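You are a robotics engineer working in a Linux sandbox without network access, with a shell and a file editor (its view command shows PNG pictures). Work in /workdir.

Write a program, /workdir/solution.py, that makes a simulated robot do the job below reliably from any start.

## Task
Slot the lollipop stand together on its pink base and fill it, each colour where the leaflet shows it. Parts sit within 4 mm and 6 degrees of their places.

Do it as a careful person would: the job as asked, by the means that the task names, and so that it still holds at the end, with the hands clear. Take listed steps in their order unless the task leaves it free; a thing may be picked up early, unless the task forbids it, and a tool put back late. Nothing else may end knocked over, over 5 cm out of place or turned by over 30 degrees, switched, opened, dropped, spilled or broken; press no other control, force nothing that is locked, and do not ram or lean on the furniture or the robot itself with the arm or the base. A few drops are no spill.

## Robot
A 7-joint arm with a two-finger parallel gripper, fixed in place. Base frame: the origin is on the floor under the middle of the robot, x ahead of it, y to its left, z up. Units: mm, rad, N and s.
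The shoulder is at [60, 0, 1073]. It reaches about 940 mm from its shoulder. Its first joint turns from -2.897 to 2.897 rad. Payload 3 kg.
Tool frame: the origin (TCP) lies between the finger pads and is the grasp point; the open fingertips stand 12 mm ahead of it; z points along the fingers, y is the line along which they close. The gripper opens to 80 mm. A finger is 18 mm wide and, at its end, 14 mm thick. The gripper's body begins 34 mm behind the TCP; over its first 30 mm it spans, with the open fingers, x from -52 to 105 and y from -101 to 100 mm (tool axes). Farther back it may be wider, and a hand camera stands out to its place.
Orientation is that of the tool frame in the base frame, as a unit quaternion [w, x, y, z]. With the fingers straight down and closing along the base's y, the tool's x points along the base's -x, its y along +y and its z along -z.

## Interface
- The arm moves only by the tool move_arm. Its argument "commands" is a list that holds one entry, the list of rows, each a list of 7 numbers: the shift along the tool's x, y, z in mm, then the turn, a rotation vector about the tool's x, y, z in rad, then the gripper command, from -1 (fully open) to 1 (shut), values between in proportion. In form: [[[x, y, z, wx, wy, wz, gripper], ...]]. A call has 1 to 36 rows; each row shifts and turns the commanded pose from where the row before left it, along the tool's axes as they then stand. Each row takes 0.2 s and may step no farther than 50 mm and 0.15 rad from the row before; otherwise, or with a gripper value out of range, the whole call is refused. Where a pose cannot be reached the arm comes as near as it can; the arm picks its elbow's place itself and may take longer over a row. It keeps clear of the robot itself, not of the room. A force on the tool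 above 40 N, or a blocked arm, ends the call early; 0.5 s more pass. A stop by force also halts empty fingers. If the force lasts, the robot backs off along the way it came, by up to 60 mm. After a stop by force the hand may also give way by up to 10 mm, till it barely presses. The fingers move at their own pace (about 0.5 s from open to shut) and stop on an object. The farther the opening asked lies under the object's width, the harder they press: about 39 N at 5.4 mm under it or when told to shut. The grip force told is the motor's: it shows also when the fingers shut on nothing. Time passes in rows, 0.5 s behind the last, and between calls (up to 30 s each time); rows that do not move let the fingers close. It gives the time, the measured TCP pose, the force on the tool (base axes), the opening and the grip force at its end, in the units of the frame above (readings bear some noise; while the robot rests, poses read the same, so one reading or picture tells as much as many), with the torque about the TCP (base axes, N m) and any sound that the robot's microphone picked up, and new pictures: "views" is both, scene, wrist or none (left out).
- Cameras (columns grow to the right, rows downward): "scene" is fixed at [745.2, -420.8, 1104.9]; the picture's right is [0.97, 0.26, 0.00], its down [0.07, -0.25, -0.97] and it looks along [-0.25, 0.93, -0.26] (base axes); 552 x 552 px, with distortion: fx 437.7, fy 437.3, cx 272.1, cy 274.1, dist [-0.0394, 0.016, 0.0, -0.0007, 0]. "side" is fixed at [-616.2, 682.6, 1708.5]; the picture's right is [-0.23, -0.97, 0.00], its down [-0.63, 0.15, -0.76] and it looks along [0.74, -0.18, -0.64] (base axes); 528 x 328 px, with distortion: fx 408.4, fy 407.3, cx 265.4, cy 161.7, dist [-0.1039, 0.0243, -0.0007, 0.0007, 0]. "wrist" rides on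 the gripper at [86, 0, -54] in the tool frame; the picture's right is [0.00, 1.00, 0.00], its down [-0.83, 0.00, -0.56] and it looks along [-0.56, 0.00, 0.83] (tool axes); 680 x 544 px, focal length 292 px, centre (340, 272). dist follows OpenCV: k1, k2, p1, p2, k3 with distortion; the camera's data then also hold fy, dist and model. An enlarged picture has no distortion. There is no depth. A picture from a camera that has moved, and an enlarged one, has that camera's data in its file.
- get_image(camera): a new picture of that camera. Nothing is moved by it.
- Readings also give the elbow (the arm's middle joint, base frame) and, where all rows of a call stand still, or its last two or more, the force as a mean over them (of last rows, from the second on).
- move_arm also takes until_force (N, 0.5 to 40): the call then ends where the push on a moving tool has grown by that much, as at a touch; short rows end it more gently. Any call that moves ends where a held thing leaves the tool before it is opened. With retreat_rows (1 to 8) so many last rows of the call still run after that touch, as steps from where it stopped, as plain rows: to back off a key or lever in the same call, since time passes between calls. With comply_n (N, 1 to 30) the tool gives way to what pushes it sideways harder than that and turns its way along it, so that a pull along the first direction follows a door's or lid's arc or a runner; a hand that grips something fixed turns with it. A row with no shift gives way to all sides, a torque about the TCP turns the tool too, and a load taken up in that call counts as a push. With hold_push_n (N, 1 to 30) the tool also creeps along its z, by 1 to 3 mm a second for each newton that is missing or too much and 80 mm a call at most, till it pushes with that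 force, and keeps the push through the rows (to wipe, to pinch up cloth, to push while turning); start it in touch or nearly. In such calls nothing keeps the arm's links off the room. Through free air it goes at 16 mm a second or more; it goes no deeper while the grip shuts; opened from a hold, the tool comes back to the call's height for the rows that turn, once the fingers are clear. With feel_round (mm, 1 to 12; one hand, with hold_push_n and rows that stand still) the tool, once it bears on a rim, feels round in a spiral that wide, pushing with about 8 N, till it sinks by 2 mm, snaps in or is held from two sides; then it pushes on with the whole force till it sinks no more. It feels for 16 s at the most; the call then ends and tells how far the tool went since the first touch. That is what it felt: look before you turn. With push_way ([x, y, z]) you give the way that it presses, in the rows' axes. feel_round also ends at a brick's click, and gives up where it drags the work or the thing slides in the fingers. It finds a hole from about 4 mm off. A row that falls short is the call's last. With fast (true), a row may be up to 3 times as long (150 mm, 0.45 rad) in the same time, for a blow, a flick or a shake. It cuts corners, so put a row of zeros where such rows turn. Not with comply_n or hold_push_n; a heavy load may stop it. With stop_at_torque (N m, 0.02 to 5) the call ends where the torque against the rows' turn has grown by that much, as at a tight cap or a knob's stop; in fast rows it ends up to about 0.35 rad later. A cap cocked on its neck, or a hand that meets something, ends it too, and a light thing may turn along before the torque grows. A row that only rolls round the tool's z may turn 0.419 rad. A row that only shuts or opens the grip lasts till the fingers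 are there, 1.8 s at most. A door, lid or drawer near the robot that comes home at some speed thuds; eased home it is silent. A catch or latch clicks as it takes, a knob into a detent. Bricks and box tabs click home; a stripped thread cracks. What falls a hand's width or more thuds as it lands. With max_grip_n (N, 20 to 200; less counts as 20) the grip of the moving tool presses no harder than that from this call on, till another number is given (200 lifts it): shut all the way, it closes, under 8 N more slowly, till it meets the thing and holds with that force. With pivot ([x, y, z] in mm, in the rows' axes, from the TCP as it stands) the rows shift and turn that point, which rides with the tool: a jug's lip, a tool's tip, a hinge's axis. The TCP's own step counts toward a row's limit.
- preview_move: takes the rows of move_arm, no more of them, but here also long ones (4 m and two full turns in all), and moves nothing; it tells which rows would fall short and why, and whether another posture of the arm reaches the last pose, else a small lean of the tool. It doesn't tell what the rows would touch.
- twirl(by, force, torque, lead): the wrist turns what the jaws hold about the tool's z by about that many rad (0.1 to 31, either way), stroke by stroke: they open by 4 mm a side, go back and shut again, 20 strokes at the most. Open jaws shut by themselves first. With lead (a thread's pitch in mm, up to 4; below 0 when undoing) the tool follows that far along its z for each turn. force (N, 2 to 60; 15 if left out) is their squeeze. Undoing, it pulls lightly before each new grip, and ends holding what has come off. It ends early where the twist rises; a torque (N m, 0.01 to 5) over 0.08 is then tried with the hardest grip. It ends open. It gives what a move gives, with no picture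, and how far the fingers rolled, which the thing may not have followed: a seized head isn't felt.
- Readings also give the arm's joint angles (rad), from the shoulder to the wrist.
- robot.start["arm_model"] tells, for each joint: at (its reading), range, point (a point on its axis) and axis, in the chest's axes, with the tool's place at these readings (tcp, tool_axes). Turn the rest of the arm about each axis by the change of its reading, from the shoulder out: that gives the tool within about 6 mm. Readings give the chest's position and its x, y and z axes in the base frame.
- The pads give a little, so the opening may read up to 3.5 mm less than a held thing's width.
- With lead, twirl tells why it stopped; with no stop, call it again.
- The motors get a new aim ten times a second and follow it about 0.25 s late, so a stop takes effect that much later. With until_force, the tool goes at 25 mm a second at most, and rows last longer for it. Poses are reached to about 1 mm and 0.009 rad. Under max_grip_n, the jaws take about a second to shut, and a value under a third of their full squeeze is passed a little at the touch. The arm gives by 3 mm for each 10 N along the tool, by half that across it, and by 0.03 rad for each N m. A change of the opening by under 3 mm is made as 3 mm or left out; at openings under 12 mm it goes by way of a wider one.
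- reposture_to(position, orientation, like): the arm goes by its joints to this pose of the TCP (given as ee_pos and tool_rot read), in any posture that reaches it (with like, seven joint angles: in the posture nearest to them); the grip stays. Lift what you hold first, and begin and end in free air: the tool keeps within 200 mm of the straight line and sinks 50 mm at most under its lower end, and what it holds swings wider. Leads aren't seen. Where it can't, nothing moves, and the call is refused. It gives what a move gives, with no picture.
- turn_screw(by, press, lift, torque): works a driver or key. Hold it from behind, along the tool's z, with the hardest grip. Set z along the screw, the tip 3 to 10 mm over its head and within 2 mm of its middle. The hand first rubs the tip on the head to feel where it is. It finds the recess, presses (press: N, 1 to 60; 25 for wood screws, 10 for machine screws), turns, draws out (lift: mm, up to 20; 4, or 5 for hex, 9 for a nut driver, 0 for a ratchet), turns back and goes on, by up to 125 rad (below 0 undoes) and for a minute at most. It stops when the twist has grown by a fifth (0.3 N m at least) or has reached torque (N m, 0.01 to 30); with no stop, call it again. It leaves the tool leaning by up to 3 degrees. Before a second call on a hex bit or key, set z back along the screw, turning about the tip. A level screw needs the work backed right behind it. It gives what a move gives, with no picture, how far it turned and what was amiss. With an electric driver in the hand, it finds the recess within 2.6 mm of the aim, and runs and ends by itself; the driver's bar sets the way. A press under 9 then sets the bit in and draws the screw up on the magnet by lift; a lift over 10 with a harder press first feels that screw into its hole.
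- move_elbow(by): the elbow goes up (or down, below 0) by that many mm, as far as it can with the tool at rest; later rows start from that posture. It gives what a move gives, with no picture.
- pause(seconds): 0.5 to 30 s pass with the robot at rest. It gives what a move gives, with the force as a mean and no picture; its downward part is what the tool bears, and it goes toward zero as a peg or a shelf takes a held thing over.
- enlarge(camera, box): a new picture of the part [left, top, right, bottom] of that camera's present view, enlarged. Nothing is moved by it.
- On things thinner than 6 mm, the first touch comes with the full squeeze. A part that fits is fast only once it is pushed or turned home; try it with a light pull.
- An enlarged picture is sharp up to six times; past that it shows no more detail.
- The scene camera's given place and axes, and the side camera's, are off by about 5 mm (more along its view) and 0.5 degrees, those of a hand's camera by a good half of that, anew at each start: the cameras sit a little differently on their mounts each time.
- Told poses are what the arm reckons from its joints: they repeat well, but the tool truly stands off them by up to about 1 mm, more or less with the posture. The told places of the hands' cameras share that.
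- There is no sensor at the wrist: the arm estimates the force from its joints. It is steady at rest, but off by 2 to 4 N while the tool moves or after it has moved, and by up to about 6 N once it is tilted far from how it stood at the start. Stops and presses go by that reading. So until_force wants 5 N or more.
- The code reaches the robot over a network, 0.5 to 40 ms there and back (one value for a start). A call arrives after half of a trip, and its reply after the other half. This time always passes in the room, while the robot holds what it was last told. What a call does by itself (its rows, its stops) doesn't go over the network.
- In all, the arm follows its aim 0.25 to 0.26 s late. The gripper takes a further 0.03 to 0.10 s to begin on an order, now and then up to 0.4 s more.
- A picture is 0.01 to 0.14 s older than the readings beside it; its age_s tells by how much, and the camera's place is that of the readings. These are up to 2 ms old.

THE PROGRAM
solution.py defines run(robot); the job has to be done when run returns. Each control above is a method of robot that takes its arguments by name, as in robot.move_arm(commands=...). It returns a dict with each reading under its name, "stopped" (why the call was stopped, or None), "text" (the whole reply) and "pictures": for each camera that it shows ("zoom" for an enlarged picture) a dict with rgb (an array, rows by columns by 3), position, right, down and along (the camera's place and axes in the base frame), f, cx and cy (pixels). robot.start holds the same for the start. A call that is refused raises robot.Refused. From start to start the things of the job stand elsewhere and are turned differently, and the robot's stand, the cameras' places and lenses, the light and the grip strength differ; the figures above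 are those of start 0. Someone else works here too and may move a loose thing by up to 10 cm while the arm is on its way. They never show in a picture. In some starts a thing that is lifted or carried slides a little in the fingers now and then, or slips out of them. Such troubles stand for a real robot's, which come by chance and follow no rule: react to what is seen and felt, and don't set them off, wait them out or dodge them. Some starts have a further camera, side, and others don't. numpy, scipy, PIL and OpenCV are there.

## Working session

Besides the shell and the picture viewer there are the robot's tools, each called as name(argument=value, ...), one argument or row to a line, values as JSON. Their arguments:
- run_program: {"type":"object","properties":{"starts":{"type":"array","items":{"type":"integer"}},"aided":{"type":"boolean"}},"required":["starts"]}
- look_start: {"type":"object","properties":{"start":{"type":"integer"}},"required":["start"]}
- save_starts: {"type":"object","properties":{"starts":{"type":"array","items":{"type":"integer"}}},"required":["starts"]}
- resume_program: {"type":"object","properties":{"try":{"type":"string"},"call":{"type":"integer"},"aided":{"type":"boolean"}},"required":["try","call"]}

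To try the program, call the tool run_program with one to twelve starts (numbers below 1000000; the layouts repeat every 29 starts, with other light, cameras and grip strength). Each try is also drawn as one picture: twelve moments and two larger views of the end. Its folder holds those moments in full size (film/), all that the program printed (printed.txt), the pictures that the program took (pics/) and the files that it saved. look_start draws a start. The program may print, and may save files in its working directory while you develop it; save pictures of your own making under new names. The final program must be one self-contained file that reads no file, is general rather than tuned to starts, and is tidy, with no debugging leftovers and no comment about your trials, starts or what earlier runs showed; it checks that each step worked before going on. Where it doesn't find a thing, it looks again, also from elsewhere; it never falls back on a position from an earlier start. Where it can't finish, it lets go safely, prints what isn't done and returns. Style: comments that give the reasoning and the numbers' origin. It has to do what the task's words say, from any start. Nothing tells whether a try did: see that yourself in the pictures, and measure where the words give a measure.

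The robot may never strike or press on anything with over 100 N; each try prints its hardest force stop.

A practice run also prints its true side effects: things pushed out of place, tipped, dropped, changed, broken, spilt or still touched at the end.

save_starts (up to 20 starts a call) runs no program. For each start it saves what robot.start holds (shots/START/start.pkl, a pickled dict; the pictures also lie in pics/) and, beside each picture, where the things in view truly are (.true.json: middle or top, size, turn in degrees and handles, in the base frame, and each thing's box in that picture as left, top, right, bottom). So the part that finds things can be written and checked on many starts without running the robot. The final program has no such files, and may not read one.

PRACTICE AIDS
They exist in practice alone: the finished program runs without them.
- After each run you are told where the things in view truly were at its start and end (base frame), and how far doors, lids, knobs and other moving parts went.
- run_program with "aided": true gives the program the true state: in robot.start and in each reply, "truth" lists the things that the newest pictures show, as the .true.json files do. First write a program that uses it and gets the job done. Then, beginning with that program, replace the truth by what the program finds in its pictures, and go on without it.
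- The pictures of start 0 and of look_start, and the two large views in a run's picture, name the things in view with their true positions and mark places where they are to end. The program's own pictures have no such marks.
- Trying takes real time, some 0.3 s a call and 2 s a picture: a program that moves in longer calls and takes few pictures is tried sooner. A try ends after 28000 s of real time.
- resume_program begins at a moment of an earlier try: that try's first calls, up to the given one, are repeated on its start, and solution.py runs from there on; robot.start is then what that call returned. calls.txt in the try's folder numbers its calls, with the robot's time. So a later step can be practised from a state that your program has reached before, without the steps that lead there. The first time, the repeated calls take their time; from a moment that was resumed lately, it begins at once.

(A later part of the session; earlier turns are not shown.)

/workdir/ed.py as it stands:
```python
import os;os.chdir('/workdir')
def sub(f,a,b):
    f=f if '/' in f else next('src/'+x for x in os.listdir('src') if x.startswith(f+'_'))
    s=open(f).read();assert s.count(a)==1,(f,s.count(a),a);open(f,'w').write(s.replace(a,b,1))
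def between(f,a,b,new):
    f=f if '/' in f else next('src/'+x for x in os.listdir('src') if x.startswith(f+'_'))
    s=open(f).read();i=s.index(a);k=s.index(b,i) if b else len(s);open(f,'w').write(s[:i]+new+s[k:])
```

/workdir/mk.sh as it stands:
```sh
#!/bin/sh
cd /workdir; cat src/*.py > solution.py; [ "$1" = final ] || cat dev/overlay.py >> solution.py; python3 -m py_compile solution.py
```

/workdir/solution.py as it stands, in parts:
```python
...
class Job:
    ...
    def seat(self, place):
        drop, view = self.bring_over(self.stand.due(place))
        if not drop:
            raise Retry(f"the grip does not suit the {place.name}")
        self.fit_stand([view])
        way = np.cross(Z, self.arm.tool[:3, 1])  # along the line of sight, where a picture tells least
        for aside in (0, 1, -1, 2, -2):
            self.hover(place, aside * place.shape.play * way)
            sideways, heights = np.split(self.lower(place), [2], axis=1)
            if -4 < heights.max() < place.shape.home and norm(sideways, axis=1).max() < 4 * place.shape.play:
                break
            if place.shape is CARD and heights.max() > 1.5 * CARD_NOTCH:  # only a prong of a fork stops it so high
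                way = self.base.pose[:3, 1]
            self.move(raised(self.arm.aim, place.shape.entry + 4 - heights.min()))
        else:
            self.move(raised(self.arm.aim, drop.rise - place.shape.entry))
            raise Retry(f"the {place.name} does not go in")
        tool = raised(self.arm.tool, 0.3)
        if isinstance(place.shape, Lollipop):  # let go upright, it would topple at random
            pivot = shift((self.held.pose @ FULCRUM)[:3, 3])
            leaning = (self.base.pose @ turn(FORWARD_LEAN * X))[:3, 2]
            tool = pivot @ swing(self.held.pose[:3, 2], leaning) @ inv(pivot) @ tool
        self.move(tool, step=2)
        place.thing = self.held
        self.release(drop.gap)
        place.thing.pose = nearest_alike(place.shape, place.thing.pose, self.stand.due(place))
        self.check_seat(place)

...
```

run_program(
  starts=[5038,5045,5043,5054],
  aided=true,
)

```text
start 5038: the program ran to its end; ended at 654 s after 408 calls; force stops 0; side effects: none; picture: runs/068_start5038/film.png
truly, at the start (base frame, mm): stand base middle [518.0, 457.0, 752.0], turned -31.0 degrees; stepped side middle [324.0, 719.0, 833.0], turned -63.0 degrees; stepped side middle [400.0, 669.0, 833.0], turned 117.0 degrees; drilled rail middle [220.0, 510.0, 751.0], turned -51.0 degrees; drilled rail middle [466.0, 285.0, 751.0], turned -52.0 degrees; header card middle [304.0, 664.0, 792.0], turned -63.0 degrees; red lollipop middle [746.0, 398.0, 748.0], turned 66.0 degrees; yellow lollipop middle [832.0, 304.0, 748.0], turned 31.0 degrees; green lollipop middle [755.0, 311.0, 748.0], turned 37.0 degrees; green lollipop middle [624.0, 182.0, 748.0], turned 32.0 degrees; red lollipop middle [699.0, 99.0, 748.0],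 turned 114.0 degrees; yellow lollipop middle [539.0, 130.0, 745.0], turned 120.0 degrees; drilled block middle [679.0, 255.0, 754.0], turned -45.0 degrees
truly, at the end (base frame, mm): stand base middle [518.0, 457.0, 752.0], turned -31.0 degrees; stepped side middle [439.0, 504.0, 837.0], turned 59.0 degrees; stepped side middle [597.0, 409.0, 837.0], turned 59.0 degrees; drilled rail middle [522.0, 462.0, 841.0], turned 149.0 degrees; drilled rail middle [497.0, 421.0, 796.0], turned 149.0 degrees; header card middle [543.0, 497.0, 934.0], turned 149.0 degrees; red lollipop middle [801.0, 158.0, 748.0], turned -23.0 degrees; yellow lollipop middle [789.0, 5.0, 748.0], turned -91.0 degrees; green lollipop middle [823.0, 82.0, 748.0], turned -65.0 degrees; green lollipop middle [624.0, 182.0, 748.0], turned 32.0 degrees; red lollipop middle [699.0, 99.0, 748.0], turned 114.0 degrees; yellow lollipop middle [539.0, 130.0, 745.0], turned 120.0 degrees; panel holder middle [344.0, 684.0, 753.0], turned -63.0 degrees; leaflet middle [848.0, 549.0, 873.0], turned -55.0 degrees; drilled block middle [679.0, 255.0, 754.0], turned -45.0 degrees
Trying again: the card is not seen in the hand
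Trying again: the card is not seen in the hand
Not finished: test over
The yellow lollipop in the back rail is not in place.
The red lollipop in the back rail is not in place.
The green lollipop in the back rail is not in place.
The green lollipop in the front rail is not in place.
The yellow lollipop in the front rail is not in place.
The red lollipop in the front rail is not in place.
t 653.6 calls 408 pics 120 cpu 132

start 5045: the program ran to its end; ended at 270 s after 167 calls; force stops 0; side effects: none; picture: runs/068_start5045/film.png
truly, at the start (base frame, mm): stand base middle [524.0, 568.0, 752.0], turned -137.0 degrees; stepped side middle [323.0, 743.0, 833.0], turned -22.0 degrees; stepped side middle [414.0, 754.0, 833.0], turned 158.0 degrees; drilled rail middle [223.0, 633.0, 751.0], turned 126.0 degrees; drilled rail middle [352.0, 371.0, 751.0], turned -45.0 degrees; header card middle [344.0, 687.0, 792.0], turned -22.0 degrees; red lollipop middle [666.0, 141.0, 748.0], turned 109.0 degrees; yellow lollipop middle [545.0, 399.0, 748.0], turned -62.0 degrees; green lollipop middle [537.0, 280.0, 748.0], turned 4.0 degrees; green lollipop middle [772.0, 235.0, 748.0], turned -39.0 degrees; red lollipop middle [498.0, 259.0, 748.0], turned -65.0 degrees; yellow lollipop middle [555.0, 236.0, 748.0], turned -61.0 degrees
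truly, at the end (base frame, mm): stand base middle [524.0, 568.0, 752.0], turned -137.0 degrees; stepped side middle [457.0, 505.0, 837.0], turned 133.0 degrees; stepped side middle [591.0, 631.0, 837.0], turned 133.0 degrees; drilled rail middle [520.0, 572.0, 841.0], turned 43.0 degrees; drilled rail middle [553.0, 538.0, 796.0], turned -137.0 degrees; header card middle [491.0, 603.0, 934.0], turned -137.0 degrees; red lollipop middle [666.0, 141.0, 748.0], turned 109.0 degrees; yellow lollipop middle [545.0, 399.0, 748.0], turned -62.0 degrees; green lollipop middle [537.0, 280.0, 748.0], turned 4.0 degrees; green lollipop middle [772.0, 235.0, 748.0], turned -39.0 degrees; red lollipop middle [498.0, 259.0, 748.0], turned -65.0 degrees; yellow lollipop middle [555.0, 236.0, 748.0], turned -61.0 degrees; panel holder middle [360.0, 727.0, 753.0], turned -22.0 degrees; drilled block middle [643.0, 290.0, 754.0], turned -45.0 degrees
Not finished: test over
The yellow lollipop in the back rail is not in place.
The red lollipop in the back rail is not in place.
The green lollipop in the back rail is not in place.
The green lollipop in the front rail is not in place.
The yellow lollipop in the front rail is not in place.
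The red lollipop in the front rail is not in place.
t 269.6 calls 167 pics 43 cpu 68

start 5043: the program ran to its end; ended at 344 s after 223 calls; force stops 0; side effects: none; picture: runs/068_start5043/film.png
truly, at the start (base frame, mm): stand base middle [443.0, 523.0, 752.0], turned -147.0 degrees; stepped side middle [241.0, 735.0, 833.0], turned -65.0 degrees; stepped side middle [314.0, 681.0, 833.0], turned 115.0 degrees; drilled rail middle [114.0, 568.0, 751.0], turned 119.0 degrees; drilled rail middle [321.0, 388.0, 751.0], turned -47.0 degrees; header card middle [218.0, 681.0, 792.0], turned -65.0 degrees; red lollipop middle [454.0, 174.0, 748.0], turned -10.0 degrees; yellow lollipop middle [325.0, 278.0, 749.0], turned -37.0 degrees; green lollipop middle [544.0, 55.0, 748.0], turned 165.0 degrees; green lollipop middle [567.0, 436.0, 748.0], turned -42.0 degrees; red lollipop middle [694.0, 317.0, 748.0], turned 13.0 degrees; yellow lollipop middle [733.0, 143.0, 748.0], turned -163.0 degrees; drilled block middle [573.0, 219.0, 754.0], turned -45.0 degrees
truly, at the end (base frame, mm): stand base middle [443.0, 523.0, 752.0], turned -147.0 degrees; stepped side middle [366.0, 473.0, 837.0], turned 123.0 degrees; stepped side middle [520.0, 574.0, 837.0], turned 123.0 degrees; drilled rail middle [466.0, 489.0, 796.0], turned 33.0 degrees; drilled rail middle [439.0, 529.0, 841.0], turned -147.0 degrees; header card middle [416.0, 563.0, 934.0], turned -146.0 degrees; red lollipop middle [454.0, 174.0, 748.0], turned -10.0 degrees; yellow lollipop middle [325.0, 278.0, 749.0], turned -37.0 degrees; green lollipop middle [544.0, 55.0, 748.0], turned 165.0 degrees; green lollipop middle [567.0, 436.0, 748.0], turned -42.0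 degrees; red lollipop middle [694.0, 317.0, 748.0], turned 13.0 degrees; yellow lollipop middle [733.0, 143.0, 748.0], turned -163.0 degrees; panel holder middle [258.0, 699.0, 753.0], turned -65.0 degrees
Not finished: test over
The yellow lollipop in the back rail is not in place.
The red lollipop in the back rail is not in place.
The green lollipop in the back rail is not in place.
The green lollipop in the front rail is not in place.
The yellow lollipop in the front rail is not in place.
The red lollipop in the front rail is not in place.
t 344.4 calls 223 pics 61 cpu 74

start 5054: the program ran to its end; ended at 358 s after 223 calls; force stops 0; side effects: none; picture: runs/068_start5054/film.png
truly, at the start (base frame, mm): stand base middle [433.0, 566.0, 752.0], turned 36.0 degrees; stepped side middle [163.0, 697.0, 833.0], turned -42.0 degrees; stepped side middle [252.0, 677.0, 833.0], turned 138.0 degrees; drilled rail middle [57.0, 590.0, 751.0], turned 141.0 degrees; drilled rail middle [310.0, 314.0, 751.0], turned -41.0 degrees; header card middle [163.0, 638.0, 792.0], turned -42.0 degrees; red lollipop middle [592.0, 334.0, 748.0], turned 62.0 degrees; yellow lollipop middle [570.0, 97.0, 748.0], turned 131.0 degrees; green lollipop middle [480.0, 170.0, 749.0], turned -17.0 degrees; green lollipop middle [502.0, 430.0, 748.0], turned 140.0 degrees; red lollipop middle [413.0, 185.0, 748.0], turned 120.0 degrees; yellow lollipop middle [523.0, 108.0, 748.0], turned 176.0 degrees; drilled block middle [537.0, 255.0, 754.0], turned -45.0 degrees
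truly, at the end (base frame, mm): stand base middle [433.0, 566.0, 752.0], turned 36.0 degrees; stepped side middle [358.0, 512.0, 837.0], turned 126.0 degrees; stepped side middle [507.0, 621.0, 837.0], turned 126.0 degrees; drilled rail middle [428.0, 572.0, 841.0], turned 36.0 degrees; drilled rail middle [457.0, 533.0, 796.0], turned -144.0 degrees; header card middle [405.0, 606.0, 934.0], turned -144.0 degrees; red lollipop middle [592.0, 334.0, 748.0], turned 62.0 degrees; yellow lollipop middle [570.0, 97.0, 748.0], turned 131.0 degrees; green lollipop middle [480.0, 170.0, 749.0], turned -17.0 degrees; green lollipop middle [558.0, 448.0, 748.0], turned 4.0 degrees; red lollipop middle [413.0, 185.0, 748.0], turned 120.0 degrees; yellow lollipop middle [523.0, 108.0, 748.0], turned 176.0 degrees; panel holder middle [192.0, 670.0, 753.0], turned -42.0 degrees
Not finished: test over
The yellow lollipop in the back rail is not in place.
The red lollipop in the back rail is not in place.
The green lollipop in the back rail is not in place.
The green lollipop in the front rail is not in place.
The yellow lollipop in the front rail is not in place.
The red lollipop in the front rail is not in place.
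t 357.6 calls 223 pics 54 cpu 67
```

```bash
cd /workdir && ./mk.sh final; for s in 5038 5045 5043 5054; do echo == $s; sed -n '/TAKE card/,$p' runs/068_start$s/log.txt | grep -v "stand v\|not in place" | cut -c1-170 | head -75; done
```

```text
== 5038
  367 c217 TAKE card [305.8 662.1 746.1] cost 0.9 gap 17 rise 65 z [ -0.1  -0.2 -10. ] cpu 83
  379 c224     fit card 1 v [55] sup 1.00 col 1.00 n 140 d [-0.5  0.3  0.3] [ 0.6 -0.6  0.2] err [ 1.6 -0.7  0.4] 0
  381 c226     fit card 1 v [56] sup 1.00 col 1.00 n 104 d [-0.4  0.4  0.6] [-0.6 -0.3  0. ] err [ 1.2 -0.3  0.9] 0
  387 c230     held card v 57 sup 0.94 first 0.94/1 slid [ 0.6 -0.7  0. ] [-0.6 -1.4  0.1] err [ 1.7 -0.3  1.9] 1 op 2.7
  387 c230 SEAT header card
  398 c237     held card v 58 sup 0.98 first 0.98/1 slid [-0.5  0.3  0. ] [-0.1 -0.2 -0. ] err [ 1.4 -0.8  1.8] 0 op 2.7
  401 c239     held card v 59 sup 1.00 first 1.00/1 slid [ 0.  -0.2  0. ] [ 0.   0.2 -0.1] err [ 0.9 -1.1  1.4] 0 op 2.7
  401 c239   hover [0. 0. 0.] [ 0.5  0.2 40.7] [ 0.5  0.6 40.1] F [0.1 0.2 0. ]
  406 c240    ! move_arm stopped in row 21: TOUCH {} [-0.8, -0.7, 1.6] 2.7
  406 c243     held card v 62 sup 1.00 first 0.55/49 slid [-0.1  0.3 -1.2] [ 0.2 -7.2  0. ] err [ 0.9 -1.   2.7] 7 op 2.7
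  406 c243   lower [1.8 0.2 3.6] [ 0.2  0.8 27.6] F [-0.3 -1.   1.6]
  411 c246     held card v 63 sup 1.00 first 1.00/1 slid [-0.2 -0.5  0. ] [-0.2  0.  -0. ] err [ 1.5 -1.7  2.3] 0 op 2.7
  412 c248     held card v 64 sup 1.00 first 1.00/1 slid [-0.3  0.1  0. ] [-0.1  0.  -0. ] err [ 1.  -1.4  2.3] 0 op 2.7
  414 c249   hover [-0.  1.  0.] [-0.1  1.4 41.8] [-0.1  1.3 41. ] F [ 1.3 -1.2 -1. ]
  418 c250    ! move_arm stopped in row 18: TOUCH {} [-2.2, -1.5, -0.1] 2.7
  418 c253     HELD NOT SEEN
  418 c253     held card v 67 sup 0.55 first 0.55/49 slid [ 0. -0.  0.] [-0. -0.  0.] err [-0.5  0.5 -3. ] 7 op 2.7
  418 c253 PRINT Trying again: the card is not seen in the hand
  433 c262     held card v 70 sup 0.81 first 0.63/49 slid [-6.9 -0.6 22.3] [-0.9 -6.2  0.1] err [  0.1   3.6 -21.6] 6 op 2.7
  438 c265     held card v 71 sup 1.00 first 1.00/1 slid [ 0.1  0.1 -0. ] [-0.  -0.  -0.2] err [  1.1   1.5 -22. ] 1 op 2.7
  448 c268    ! move_arm stopped in row 19: TOUCH {} [0.1, -0.6, 0.9] 2.7
  449 c269 RELEASE [ 0.4 -0.3  0.2]
  454 c272 LOOK AGAIN
  472 c283     fit leafle 1 v [72, 73, 74] sup 1.00 col 1.00 n 151 d [-0.7 -0.3 -0.7] [ 0.  -0.1 -0.3] err
  472 c283     fit panel  1 v [72, 73, 74] sup 0.77 col 0.88 n 548 d [ 0.4 -0.2 -0.5] [ 0.1 -0.   0.1] err [ 1.3 -0.1 -1.1] 0
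  472 c283     fit drille 1 v [72, 73, 74] sup 0.93 col 0.99 n 180 d [ 1.9 -1.6 -2.9] [ 0.4 -0.6  0.5] err
  472 c283     fit card 1 v [72, 73, 74] sup 0.66 col 0.55 n 410 d [4.3 0.  1.6] [-0.1  0.9  1.5] err [  5.5   1.3 -20.3] 0
  472 c283     fit red lo 1 v [72, 73, 74] sup 0.00 col 0.00 n 0 d [0. 0. 0.] [-0. -0. -0.] err [ 2.2 -1.2  0.8] 81
  472 c283     fit red lo 1 v [72, 73, 74] sup 0.00 col 0.88 n 11 d [ 0.4 -0.1  0.8] [-0.4  0.2  0.2] err [ 1.3 -0.9 -0.1] 81
  472 c283     fit yellow 1 v [72, 73, 74] sup 1.00 col 0.98 n 98 d [ 0.7 -2.5 -2.4] [-0.   0.2 -0.3] err [ 2.3 -3.8 -1.5] 76
  472 c283     fit yellow 1 v [72, 73, 74] sup 0.00 col 0.00 n 0 d [0. 0. 0.] [ 0.  0. -0.] err [ -3.3 -10.9  -0.3] 81
  472 c283     fit green  1 v [72, 73, 74] sup 0.86 col 0.94 n 42 d [-0.3 -1.1  0.3] [0.4 0.3 0.2] err [ 0.8 -2.6  1. ] 81
  472 c283     fit green  1 v [72, 73, 74] sup 0.00 col 0.00 n 0 d [0. 0. 0.] [-0.  0. -0.] err [-1.8  2.9 -1.3] 81
  472 c283     fit card 1 v [72, 73, 74] sup 0.14 col 0.00 n 345 d [-0.6 -2.3 -0.4] [0.1 0.1 1.7] err [ 238.1 -165.9  141.3] 0
  472 c283   NOT SITTING header card
  472 c283 found 15 missing [] cpu 96
  472 c283 TAKE card [308.7 660.9 745.1] cost 0.9 gap 17 rise 65 z [  0.  -0. -10.] cpu 100
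  482 c286     fit card 1 v [75] sup 0.99 col 1.00 n 138 d [-0.7 -0.4  0.4] [-0.   0.1  0.2] err [ 1.8 -0.3 -0.6] 0
  485 c288     fit card 1 v [76] sup 1.00 col 1.00 n 102 d [-0.1 -0.1  0.8] [-0.9 -0.6 -0.1] err [ 1.7 -0.3  0.3] 0
  490 c292     held card v 77 sup 0.95 first 0.95/1 slid [-0.5 -1.8 -0.2] [ 0.4 -1.2  0.2] err [1.7 0.7 0.8] 0 op 2.7
  490 c292 SEAT header card
  498 c299     held card v 78 sup 0.98 first 0.98/1 slid [ 0.4 -0.2  0. ] [-0.1 -0.1 -0.1] err [1.6 0.2 1.4] 0 op 2.7
  500 c301     held card v 79 sup 1.00 first 1.00/1 slid [-0.   0.4  0. ] [-0.1 -0.1 -0. ] err [ 0.8 -0.4  1.2] 0 op 2.7
  500 c301   hover [0. 0. 0.] [ 0.4 -0.1 40.2] [ 0.4 -0.4 40.4] F [ 0.8  0.  -0.8]
  505 c302    ! move_arm stopped in row 21: TOUCH {} [1.7, -2.3, 1.8] 2.7
  505 c305     held card v 82 sup 0.84 first 0.63/49 slid [-0.5 -0.1  0.6] [ 0.3 -7.  -0. ] err [1.3 0.3 0.6] 7 op 2.7
  505 c305   lower [-4.   0.3  2.1] [-2.4  0.  26.1] F [ 2.6 -1.1  1.8]
  511 c308     held card v 83 sup 1.00 first 1.00/1 slid [ 0.1 -0.2  0. ] [-0.1  0.1  0.1] err [0.7 0.9 0.1] 0 op 2.7
  512 c309   hover [0. 1. 0.] [ 0.   0.2 40.7] [ 0.1  1.1 39.8] F [ 0.5  0.3 -0.1]
  517 c310    ! move_arm stopped in row 21: TOUCH {} [1.1, -1.3, 0.4] 2.7
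  517 c313     HELD NOT SEEN
  517 c313     held card v 86 sup 0.59 first 0.59/49 slid [ 0.  0. -0.] [-0.  0.  0.] err [ 3.4 -0.2 -5.6] 7 op 2.7
  517 c313 PRINT Trying again: the card is not seen in the hand
  528 c322     held card v 89 sup 0.64 first 0.64/49 slid [ 0.  0. -0.] [-0.  0.  0.] err [ 2.8 -1.5 -5.5] 6 op 2.7
  539 c325    ! move_arm stopped in row 10: TOUCH {} [1.2, -1.6, 1.5] 2.7
  540 c326 RELEASE [ 0.7 -0.2  0.1]
  544 c329 LOOK AGAIN
  565 c342     fit leafle 1 v [90, 91, 92] sup 1.00 col 1.00 n 158 d [-0.8 -0.1  0. ] [-0.1 -0.  -0.3] err
  565 c342     fit panel  1 v [90, 91, 92] sup 0.91 col 0.89 n 510 d [ 2.3  0.5 -0.6] [ 0.1 -0.1  0.1] err [ 2.2 -0.4 -1.2] 0
  565 c342     fit drille 1 v [90, 91, 92] sup 0.90 col 0.98 n 184 d [ 1.9 -1.4 -2.4] [ 0.3 -0.5  0.5] err
  565 c342     fit red lo 1 v [90, 91, 92] sup 0.00 col 0.00 n 0 d [0. 0. 0.] [-0. -0. -0.] err [ 2.2 -1.2  0.8] 81
  565 c342     fit red lo 1 v [90, 91, 92] sup 0.00 col 0.84 n 12 d [ 0.5 -0.8  1.7] [ 0.1 -0.1 -0.1] err [ 1.3 -1.5  0.7] 81
  565 c342     fit yellow 1 v [90, 91, 92] sup 0.97 col 0.98 n 98 d [ 0.8 -2.1 -1.9] [-0.1  0.2 -0.2] err [ 2.4 -3.4 -0.9] 76
  565 c342     fit yellow 1 v [90, 91, 92] sup 0.00 col 0.00 n 0 d [0. 0. 0.] [ 0.  0. -0.] err [ -3.3 -10.9  -0.3] 81
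  565 c342     fit green  1 v [90, 91, 92] sup 0.84 col 0.95 n 45 d [ 0.1 -0.9  0.2] [ 0.5  0.2 -0.1] err [ 1.1 -2.5  0.9] 81
  565 c342     fit green  1 v [90, 91, 92] sup 0.00 col 0.00 n 0 d [0. 0. 0.] [-0.  0. -0.] err [-1.8  2.9 -1.3] 81
  565 c342     fit card 1 v [90, 91, 92] sup 0.74 col 0.87 n 465 d [-1.8 -1.4 -0.3] [ 1.5 -1.4 -0.2] err [ 1.4 -0.2 -1.4] 3
  565 c342 found 15 missing [] cpu 111
  565 c342 TAKE card [309.8 661.4 744.9] cost 1.2 gap 17 rise 65 z [  0.1  -0.2 -10. ] cpu 115
  574 c345     fit card 1 v [93] sup 0.88 col 0.97 n 165 d [-2.8 -0.5 -0.1] [ 2.1 -1.9  0. ] err [ 0.4  0.7 -1.2] 3
  577 c347     fit card 1 v [94] sup 1.00 col 1.00 n 113 d [-0.   0.3 -0.5] [ 0.2 -0.1  0.1] err [ 0.4  0.9 -1.7] 3
  582 c353     held card v 97 sup 1.00 first 0.11/49 slid [ 0.9 -0.6 -3.4] [-2.6 -0.2  0.2] err [1.  0.3 1.4] 0 op 2.7
  582 c353 SEAT header card
  597 c360     held card v 98 sup 0.84 first 0.84/1 slid [-0.1 -0.5  0. ] [-0.1  0.   0. ] err [ 0.7 -0.8  2.4] 0 op 2.7
  599 c362     held card v 99 sup 0.95 first 0.95/1 slid [-0.   0.1  0. ] [-0.  0.  0.] err [ 1.2 -1.2  2.3] 1 op 2.7
== 5045
  227 c139 TAKE card [343.1 685.4 743.6] cost 1.3 gap 17 rise 65 z [  0.1  -0.1 -10. ] cpu 65
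  238 c146     fit card 1 v [37] sup 0.89 col 0.97 n 167 d [ 0.7 -0.4  0.2] [-0.  -0.4 -0.1] err [-0.6 -1.4 -2.2] 0
  241 c148     fit card 1 v [38] sup 1.00 col 0.84 n 122 d [ 1.4 -0.5  0.7] [-0.1 -0.8 -0.1] err [ 0.8 -1.9 -1.5] 0
  246 c152     held card v 39 sup 0.87 first 0.87/1 slid [-1.5  0.5  0.1] [-0.1 -1.9 -0.1] err [-0.3 -0.4 -0.1] 1 op 2.7
  246 c152 SEAT header card
  256 c158     held card v 40 sup 0.97 first 0.97/1 slid [ 0.  -0.7  0. ] [ 0.1 -0.1  0.1] err [-0.8 -0.4 -0.2] 0 op 2.7
  258 c160     held card v 41 sup 0.96 first 0.96/1 slid [-0. -0.  0.] [ 0.1 -0.   0. ] err [-1.   0.  -0.1] 0 op 2.7
  258 c160   hover [0. 0. 0.] [-0.3 -0.3 41.2] [-0.3  0.3 42.1] F [-0.7 -1.3  0.7]
  264 c161    ! move_arm stopped in row 24: TOUCH {} [-1.8, -0.8, 1.0] 2.7
  264 c162     held card v 42 sup 0.96 first 0.96/1 slid [ 0.1 -0.  -0. ] [ 0.   0.  -0.1] err [-0.6 -1.1 -0.2] 0 op 2.7
  264 c162   lower [-0.3  0.4  1.8] [-0.3  1.1  2.6] F [-1.9  0.6  1. ]
  265 c163 RELEASE [-1.9 -0.8  0.8]
  270 c167     fit card 1 v [43] sup 1.00 col 0.92 n 155 d [ 0.3  1.3 -0.7] [-0.8  0.9  0.5] err [-0.5 -0.  -1.2] 0
  270 c167 PRINT Not finished: test over
  270 c167 END [('ste', 0), ('ste', 0), ('dri', 0), ('dri', 0), ('hea', 0)]
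  270 c167 PRINT t 269.6 calls 167 pics 43 cpu 68
== 5043
  278 c173 TAKE card [218.  680.7 747.1] cost 0.7 gap 17 rise 55 z [  0.   0. -10.] cpu 62
  284 c177     fit card 1 v [42] sup 1.00 col 1.00 n 165 d [-0.4 -0.4 -0.2] [ 0.2  0.2 -0. ] err [-0.4 -0.7  0.9] 0
  287 c179     fit card 1 v [43] sup 1.00 col 1.00 n 110 d [-0.3  0.  -0.8] [0.3 0.2 0.1] err [-0.7 -0.7  0.1] 0
  292 c183     held card v 44 sup 0.94 first 0.94/1 slid [0.2 0.1 0.1] [0.2 0.6 0.2] err [-0.3 -0.6 -0.2] 0 op 2.3
  292 c183 SEAT header card
  302 c190     held card v 45 sup 1.00 first 1.00/1 slid [-0.2 -0.4  0. ] [-0.  -0.1  0. ] err [-0.5 -0.4 -1. ] 0 op 2.3
  304 c192     held card v 46 sup 1.00 first 1.00/1 slid [0.1 0.2 0. ] [-0.   0.1 -0. ] err [-0.6 -0.  -0.8] 0 op 2.3
  304 c192   hover [0. 0. 0.] [ 0.3  0.9 40.1] [ 0.3 -0.3 41.2] F [-0.4  0.   0.3]
  309 c193    ! move_arm stopped in row 21: TOUCH {} [0.0, -1.7, 0.9] 2.3
  309 c196     held card v 49 sup 0.98 first 0.60/49 slid [-0.2 -0.1  0.6] [ 0.2 -5.6  0. ] err [-0.9 -0.2 -0.8] 7 op 2.3
  309 c196   lower [2.2 0.4 2.4] [ 1.   0.3 23.3] F [-0.9 -1.4  0.9]
  315 c199     held card v 50 sup 0.97 first 0.97/1 slid [-0.1  0.4  0. ] [-0.1 -0.1 -0. ] err [-1.   0.3 -1.1] 1 op 2.3
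  316 c201     held card v 51 sup 0.97 first 0.97/1 slid [ 0.4 -0.3  0. ] [-0.   0.1 -0. ] err [-1.3 -0.1 -1.4] 1 op 2.3
  317 c203     held card v 52 sup 0.97 first 0.97/1 slid [ 0.1 -0.   0. ] [-0.  0. -0.] err [-1.2 -0.1 -0.4] 1 op 2.3
  317 c203   hover [0. 1. 0.] [-0.6  1.2 41.6] [-0.6  0.7 39.9] F [ 0.4  1.5 -0.9]
  322 c204    ! move_arm stopped in row 19: TOUCH {} [-0.2, 0.7, 0.6] 2.3
  322 c207     held card v 55 sup 0.58 first 0.58/49 slid [ 0. -0. -0.] [-0.  0. -0.] err [-2.2 -1.1 -4.6] 5 op 2.3
  322 c207   lower [-5.1  0.1 10.1] [-5.1  0.2 10.5] F [0.2 0.7 0.6]
  327 c212     held card v 58 sup 1.00 first 0.45/49 slid [ 1.7 -0.3 -6.7] [-0.4 -5.6 -0.1] err [-1.7 -1.1  6. ] 5 op 2.3
  331 c214     held card v 59 sup 0.95 first 0.95/1 slid [ 0.1 -0.5 -0. ] [-0.  -0.3  0. ] err [-0.5 -0.4  5.7] 0 op 2.3
  333 c216   hover [-0. -1. -0.] [ 0.  -1.3 40.4] [ 0.  -0.9 40.9] F [-0.5  0.7  3.2]
  338 c217    ! move_arm stopped in row 21: TOUCH {} [-0.3, -0.2, 1.5] 2.3
  338 c218     held card v 60 sup 0.99 first 0.99/1 slid [-0.1  0.2  0. ] [-0.1 -0.4  0.1] err [-1.1 -0.3  5.9] 0 op 2.3
  338 c218   lower [-0.5 -0.9  5. ] [-0.4 -2.5  5.5] F [-0.4 -0.   1.5]
  340 c219 RELEASE [-0.2 -0.1  1.2]
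  344 c223     fit card 1 v [61] sup 1.00 col 1.00 n 86 d [ 1.9  1.3 -1.7] [ 1.  -0.9 -0.1] err [1.2 1.4 4.2] 0
  344 c223 PRINT Not finished: test over
  344 c223 END [('ste', 0), ('ste', 0), ('dri', 0), ('dri', 0), ('hea', 0)]
  344 c223 PRINT t 344.4 calls 223 pics 61 cpu 74
== 5054
  315 c195 TAKE card [162.8 637.4 746.1] cost 0.7 gap 17 rise 65 z [  0.   -0.1 -10. ] cpu 65
  326 c202     fit card 1 v [48] sup 0.95 col 1.00 n 140 d [ 0.1 -0.3  0.5] [-0.  -0.5  0. ] err [-0.2 -0.6  0.6] 0
  329 c204     fit card 1 v [49] sup 1.00 col 1.00 n 100 d [-0.3 -0.   0.3] [-0.4 -0.3 -0. ] err [-0.5 -0.6  0.9] 0
  334 c208     held card v 50 sup 1.00 first 1.00/1 slid [-0.2  0.5  0. ] [ 0.  -0.7  0.1] err [-1.   0.7  1.8] 0 op 2.5
  334 c208 SEAT header card
  343 c214     held card v 51 sup 1.00 first 1.00/1 slid [ 0.1 -0.1  0. ] [-0.1  0.1  0. ] err [0.  1.4 1.8] 0 op 2.5
  345 c216     held card v 52 sup 1.00 first 1.00/1 slid [-0.1  0.1  0. ] [ 0. -0. -0.] err [-0.3  0.6  1.2] 0 op 2.5
  345 c216   hover [0. 0. 0.] [-0.2 -0.1 40.4] [-0.2 -1.  39.7] F [-0.6  0.6 -1.2]
  351 c217    ! move_arm stopped in row 25: TOUCH {} [0.4, -0.4, -0.1] 2.5
  351 c218     held card v 53 sup 1.00 first 1.00/1 slid [0.2 0.2 0. ] [ 0.2 -0.   0.2] err [-0.3  1.1  1.5] 0 op 2.5
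  351 c218   lower [0.2 0.2 1.8] [ 0.2 -1.4  0.7] F [ 0.1 -0.6 -0.1]
  353 c219 RELEASE [ 0.6 -0.3 -0.3]
  358 c223     fit card 1 v [54] sup 1.00 col 0.93 n 152 d [ 0.7 -0.4  0.2] [-0.1  0.2 -0.2] err [-0.5  0.5  1.3] 0
  358 c223 PRINT Not finished: test over
  358 c223 END [('ste', 0), ('ste', 0), ('dri', 0), ('dri', 0), ('hea', 0)]
  358 c223 PRINT t 357.6 calls 223 pics 54 cpu 67
```

```bash
cd /workdir && python3 - <<'E'
from ed import *
sub('i','''            if -4 < heights.max() < place.shape.home and norm(sideways, axis=1).max() < 4 * place.shape.play:
                break
''','''            strained = norm(sideways, axis=1).max() > 4 * place.shape.play  # a part that jams pushes the frame aside
            if -4 < heights.max() < place.shape.home and not strained:
                break
''')
E
./mk.sh final; python3 dev/lint.py; cp solution.py dev/final_v8.py; grep -n -i -E "truth|open\(|pickle|trial|earlier|debug|DEV|TODO|\bruns?\b|showed|inject" solution.py; sed -n 1,40p solution.py
```

```text
unused {'rim'}
unknown attr set()
long [] lines 2164
28:    """This attempt at a step failed; look again and make another. The views are those that showed the trouble."""
248:        """The posture in which a straight move to the goal ends, or None if it runs into a joint's limit."""
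533:        self.develop()
535:    def develop(self):
1099:            view.develop()
1445:# The stand. Its frame is the base's: seen from the front, x runs to the right and y to the back.
2151:def run(robot):
"""Slots the lollipop stand together on its pink base and fills it as the leaflet shows.

The hand camera surveys the table and is calibrated on the base. Every part is then found by fitting its edges to
the pictures, taken with a grip that suits both where it lies and where it goes, measured again in the hand against
the stand, lowered by touch and checked. The order is the leaflet's: sides, rails, card, back row, front row.

Units are mm and rad. A pose is a 4 x 4 matrix, in the base frame unless its name says otherwise.
"""
import contextlib
import functools
import itertools
import typing

import cv2
import numpy as np
from numpy.linalg import inv, norm
from scipy.spatial.transform import Rotation

X, Y, Z = np.eye(3)
DEG = np.pi / 180


class Stuck(Exception):
    """The job cannot be taken further."""


class Retry(Exception):
    """This attempt at a step failed; look again and make another. The views are those that showed the trouble."""

    def __init__(self, message, *views):
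        super().__init__(message)
        self.views = list(views)


class NoWay(Retry):
    """No route was found, and nothing has moved."""


# ---------------------------------------------------------------------------------------------------------------------
# Geometry
```

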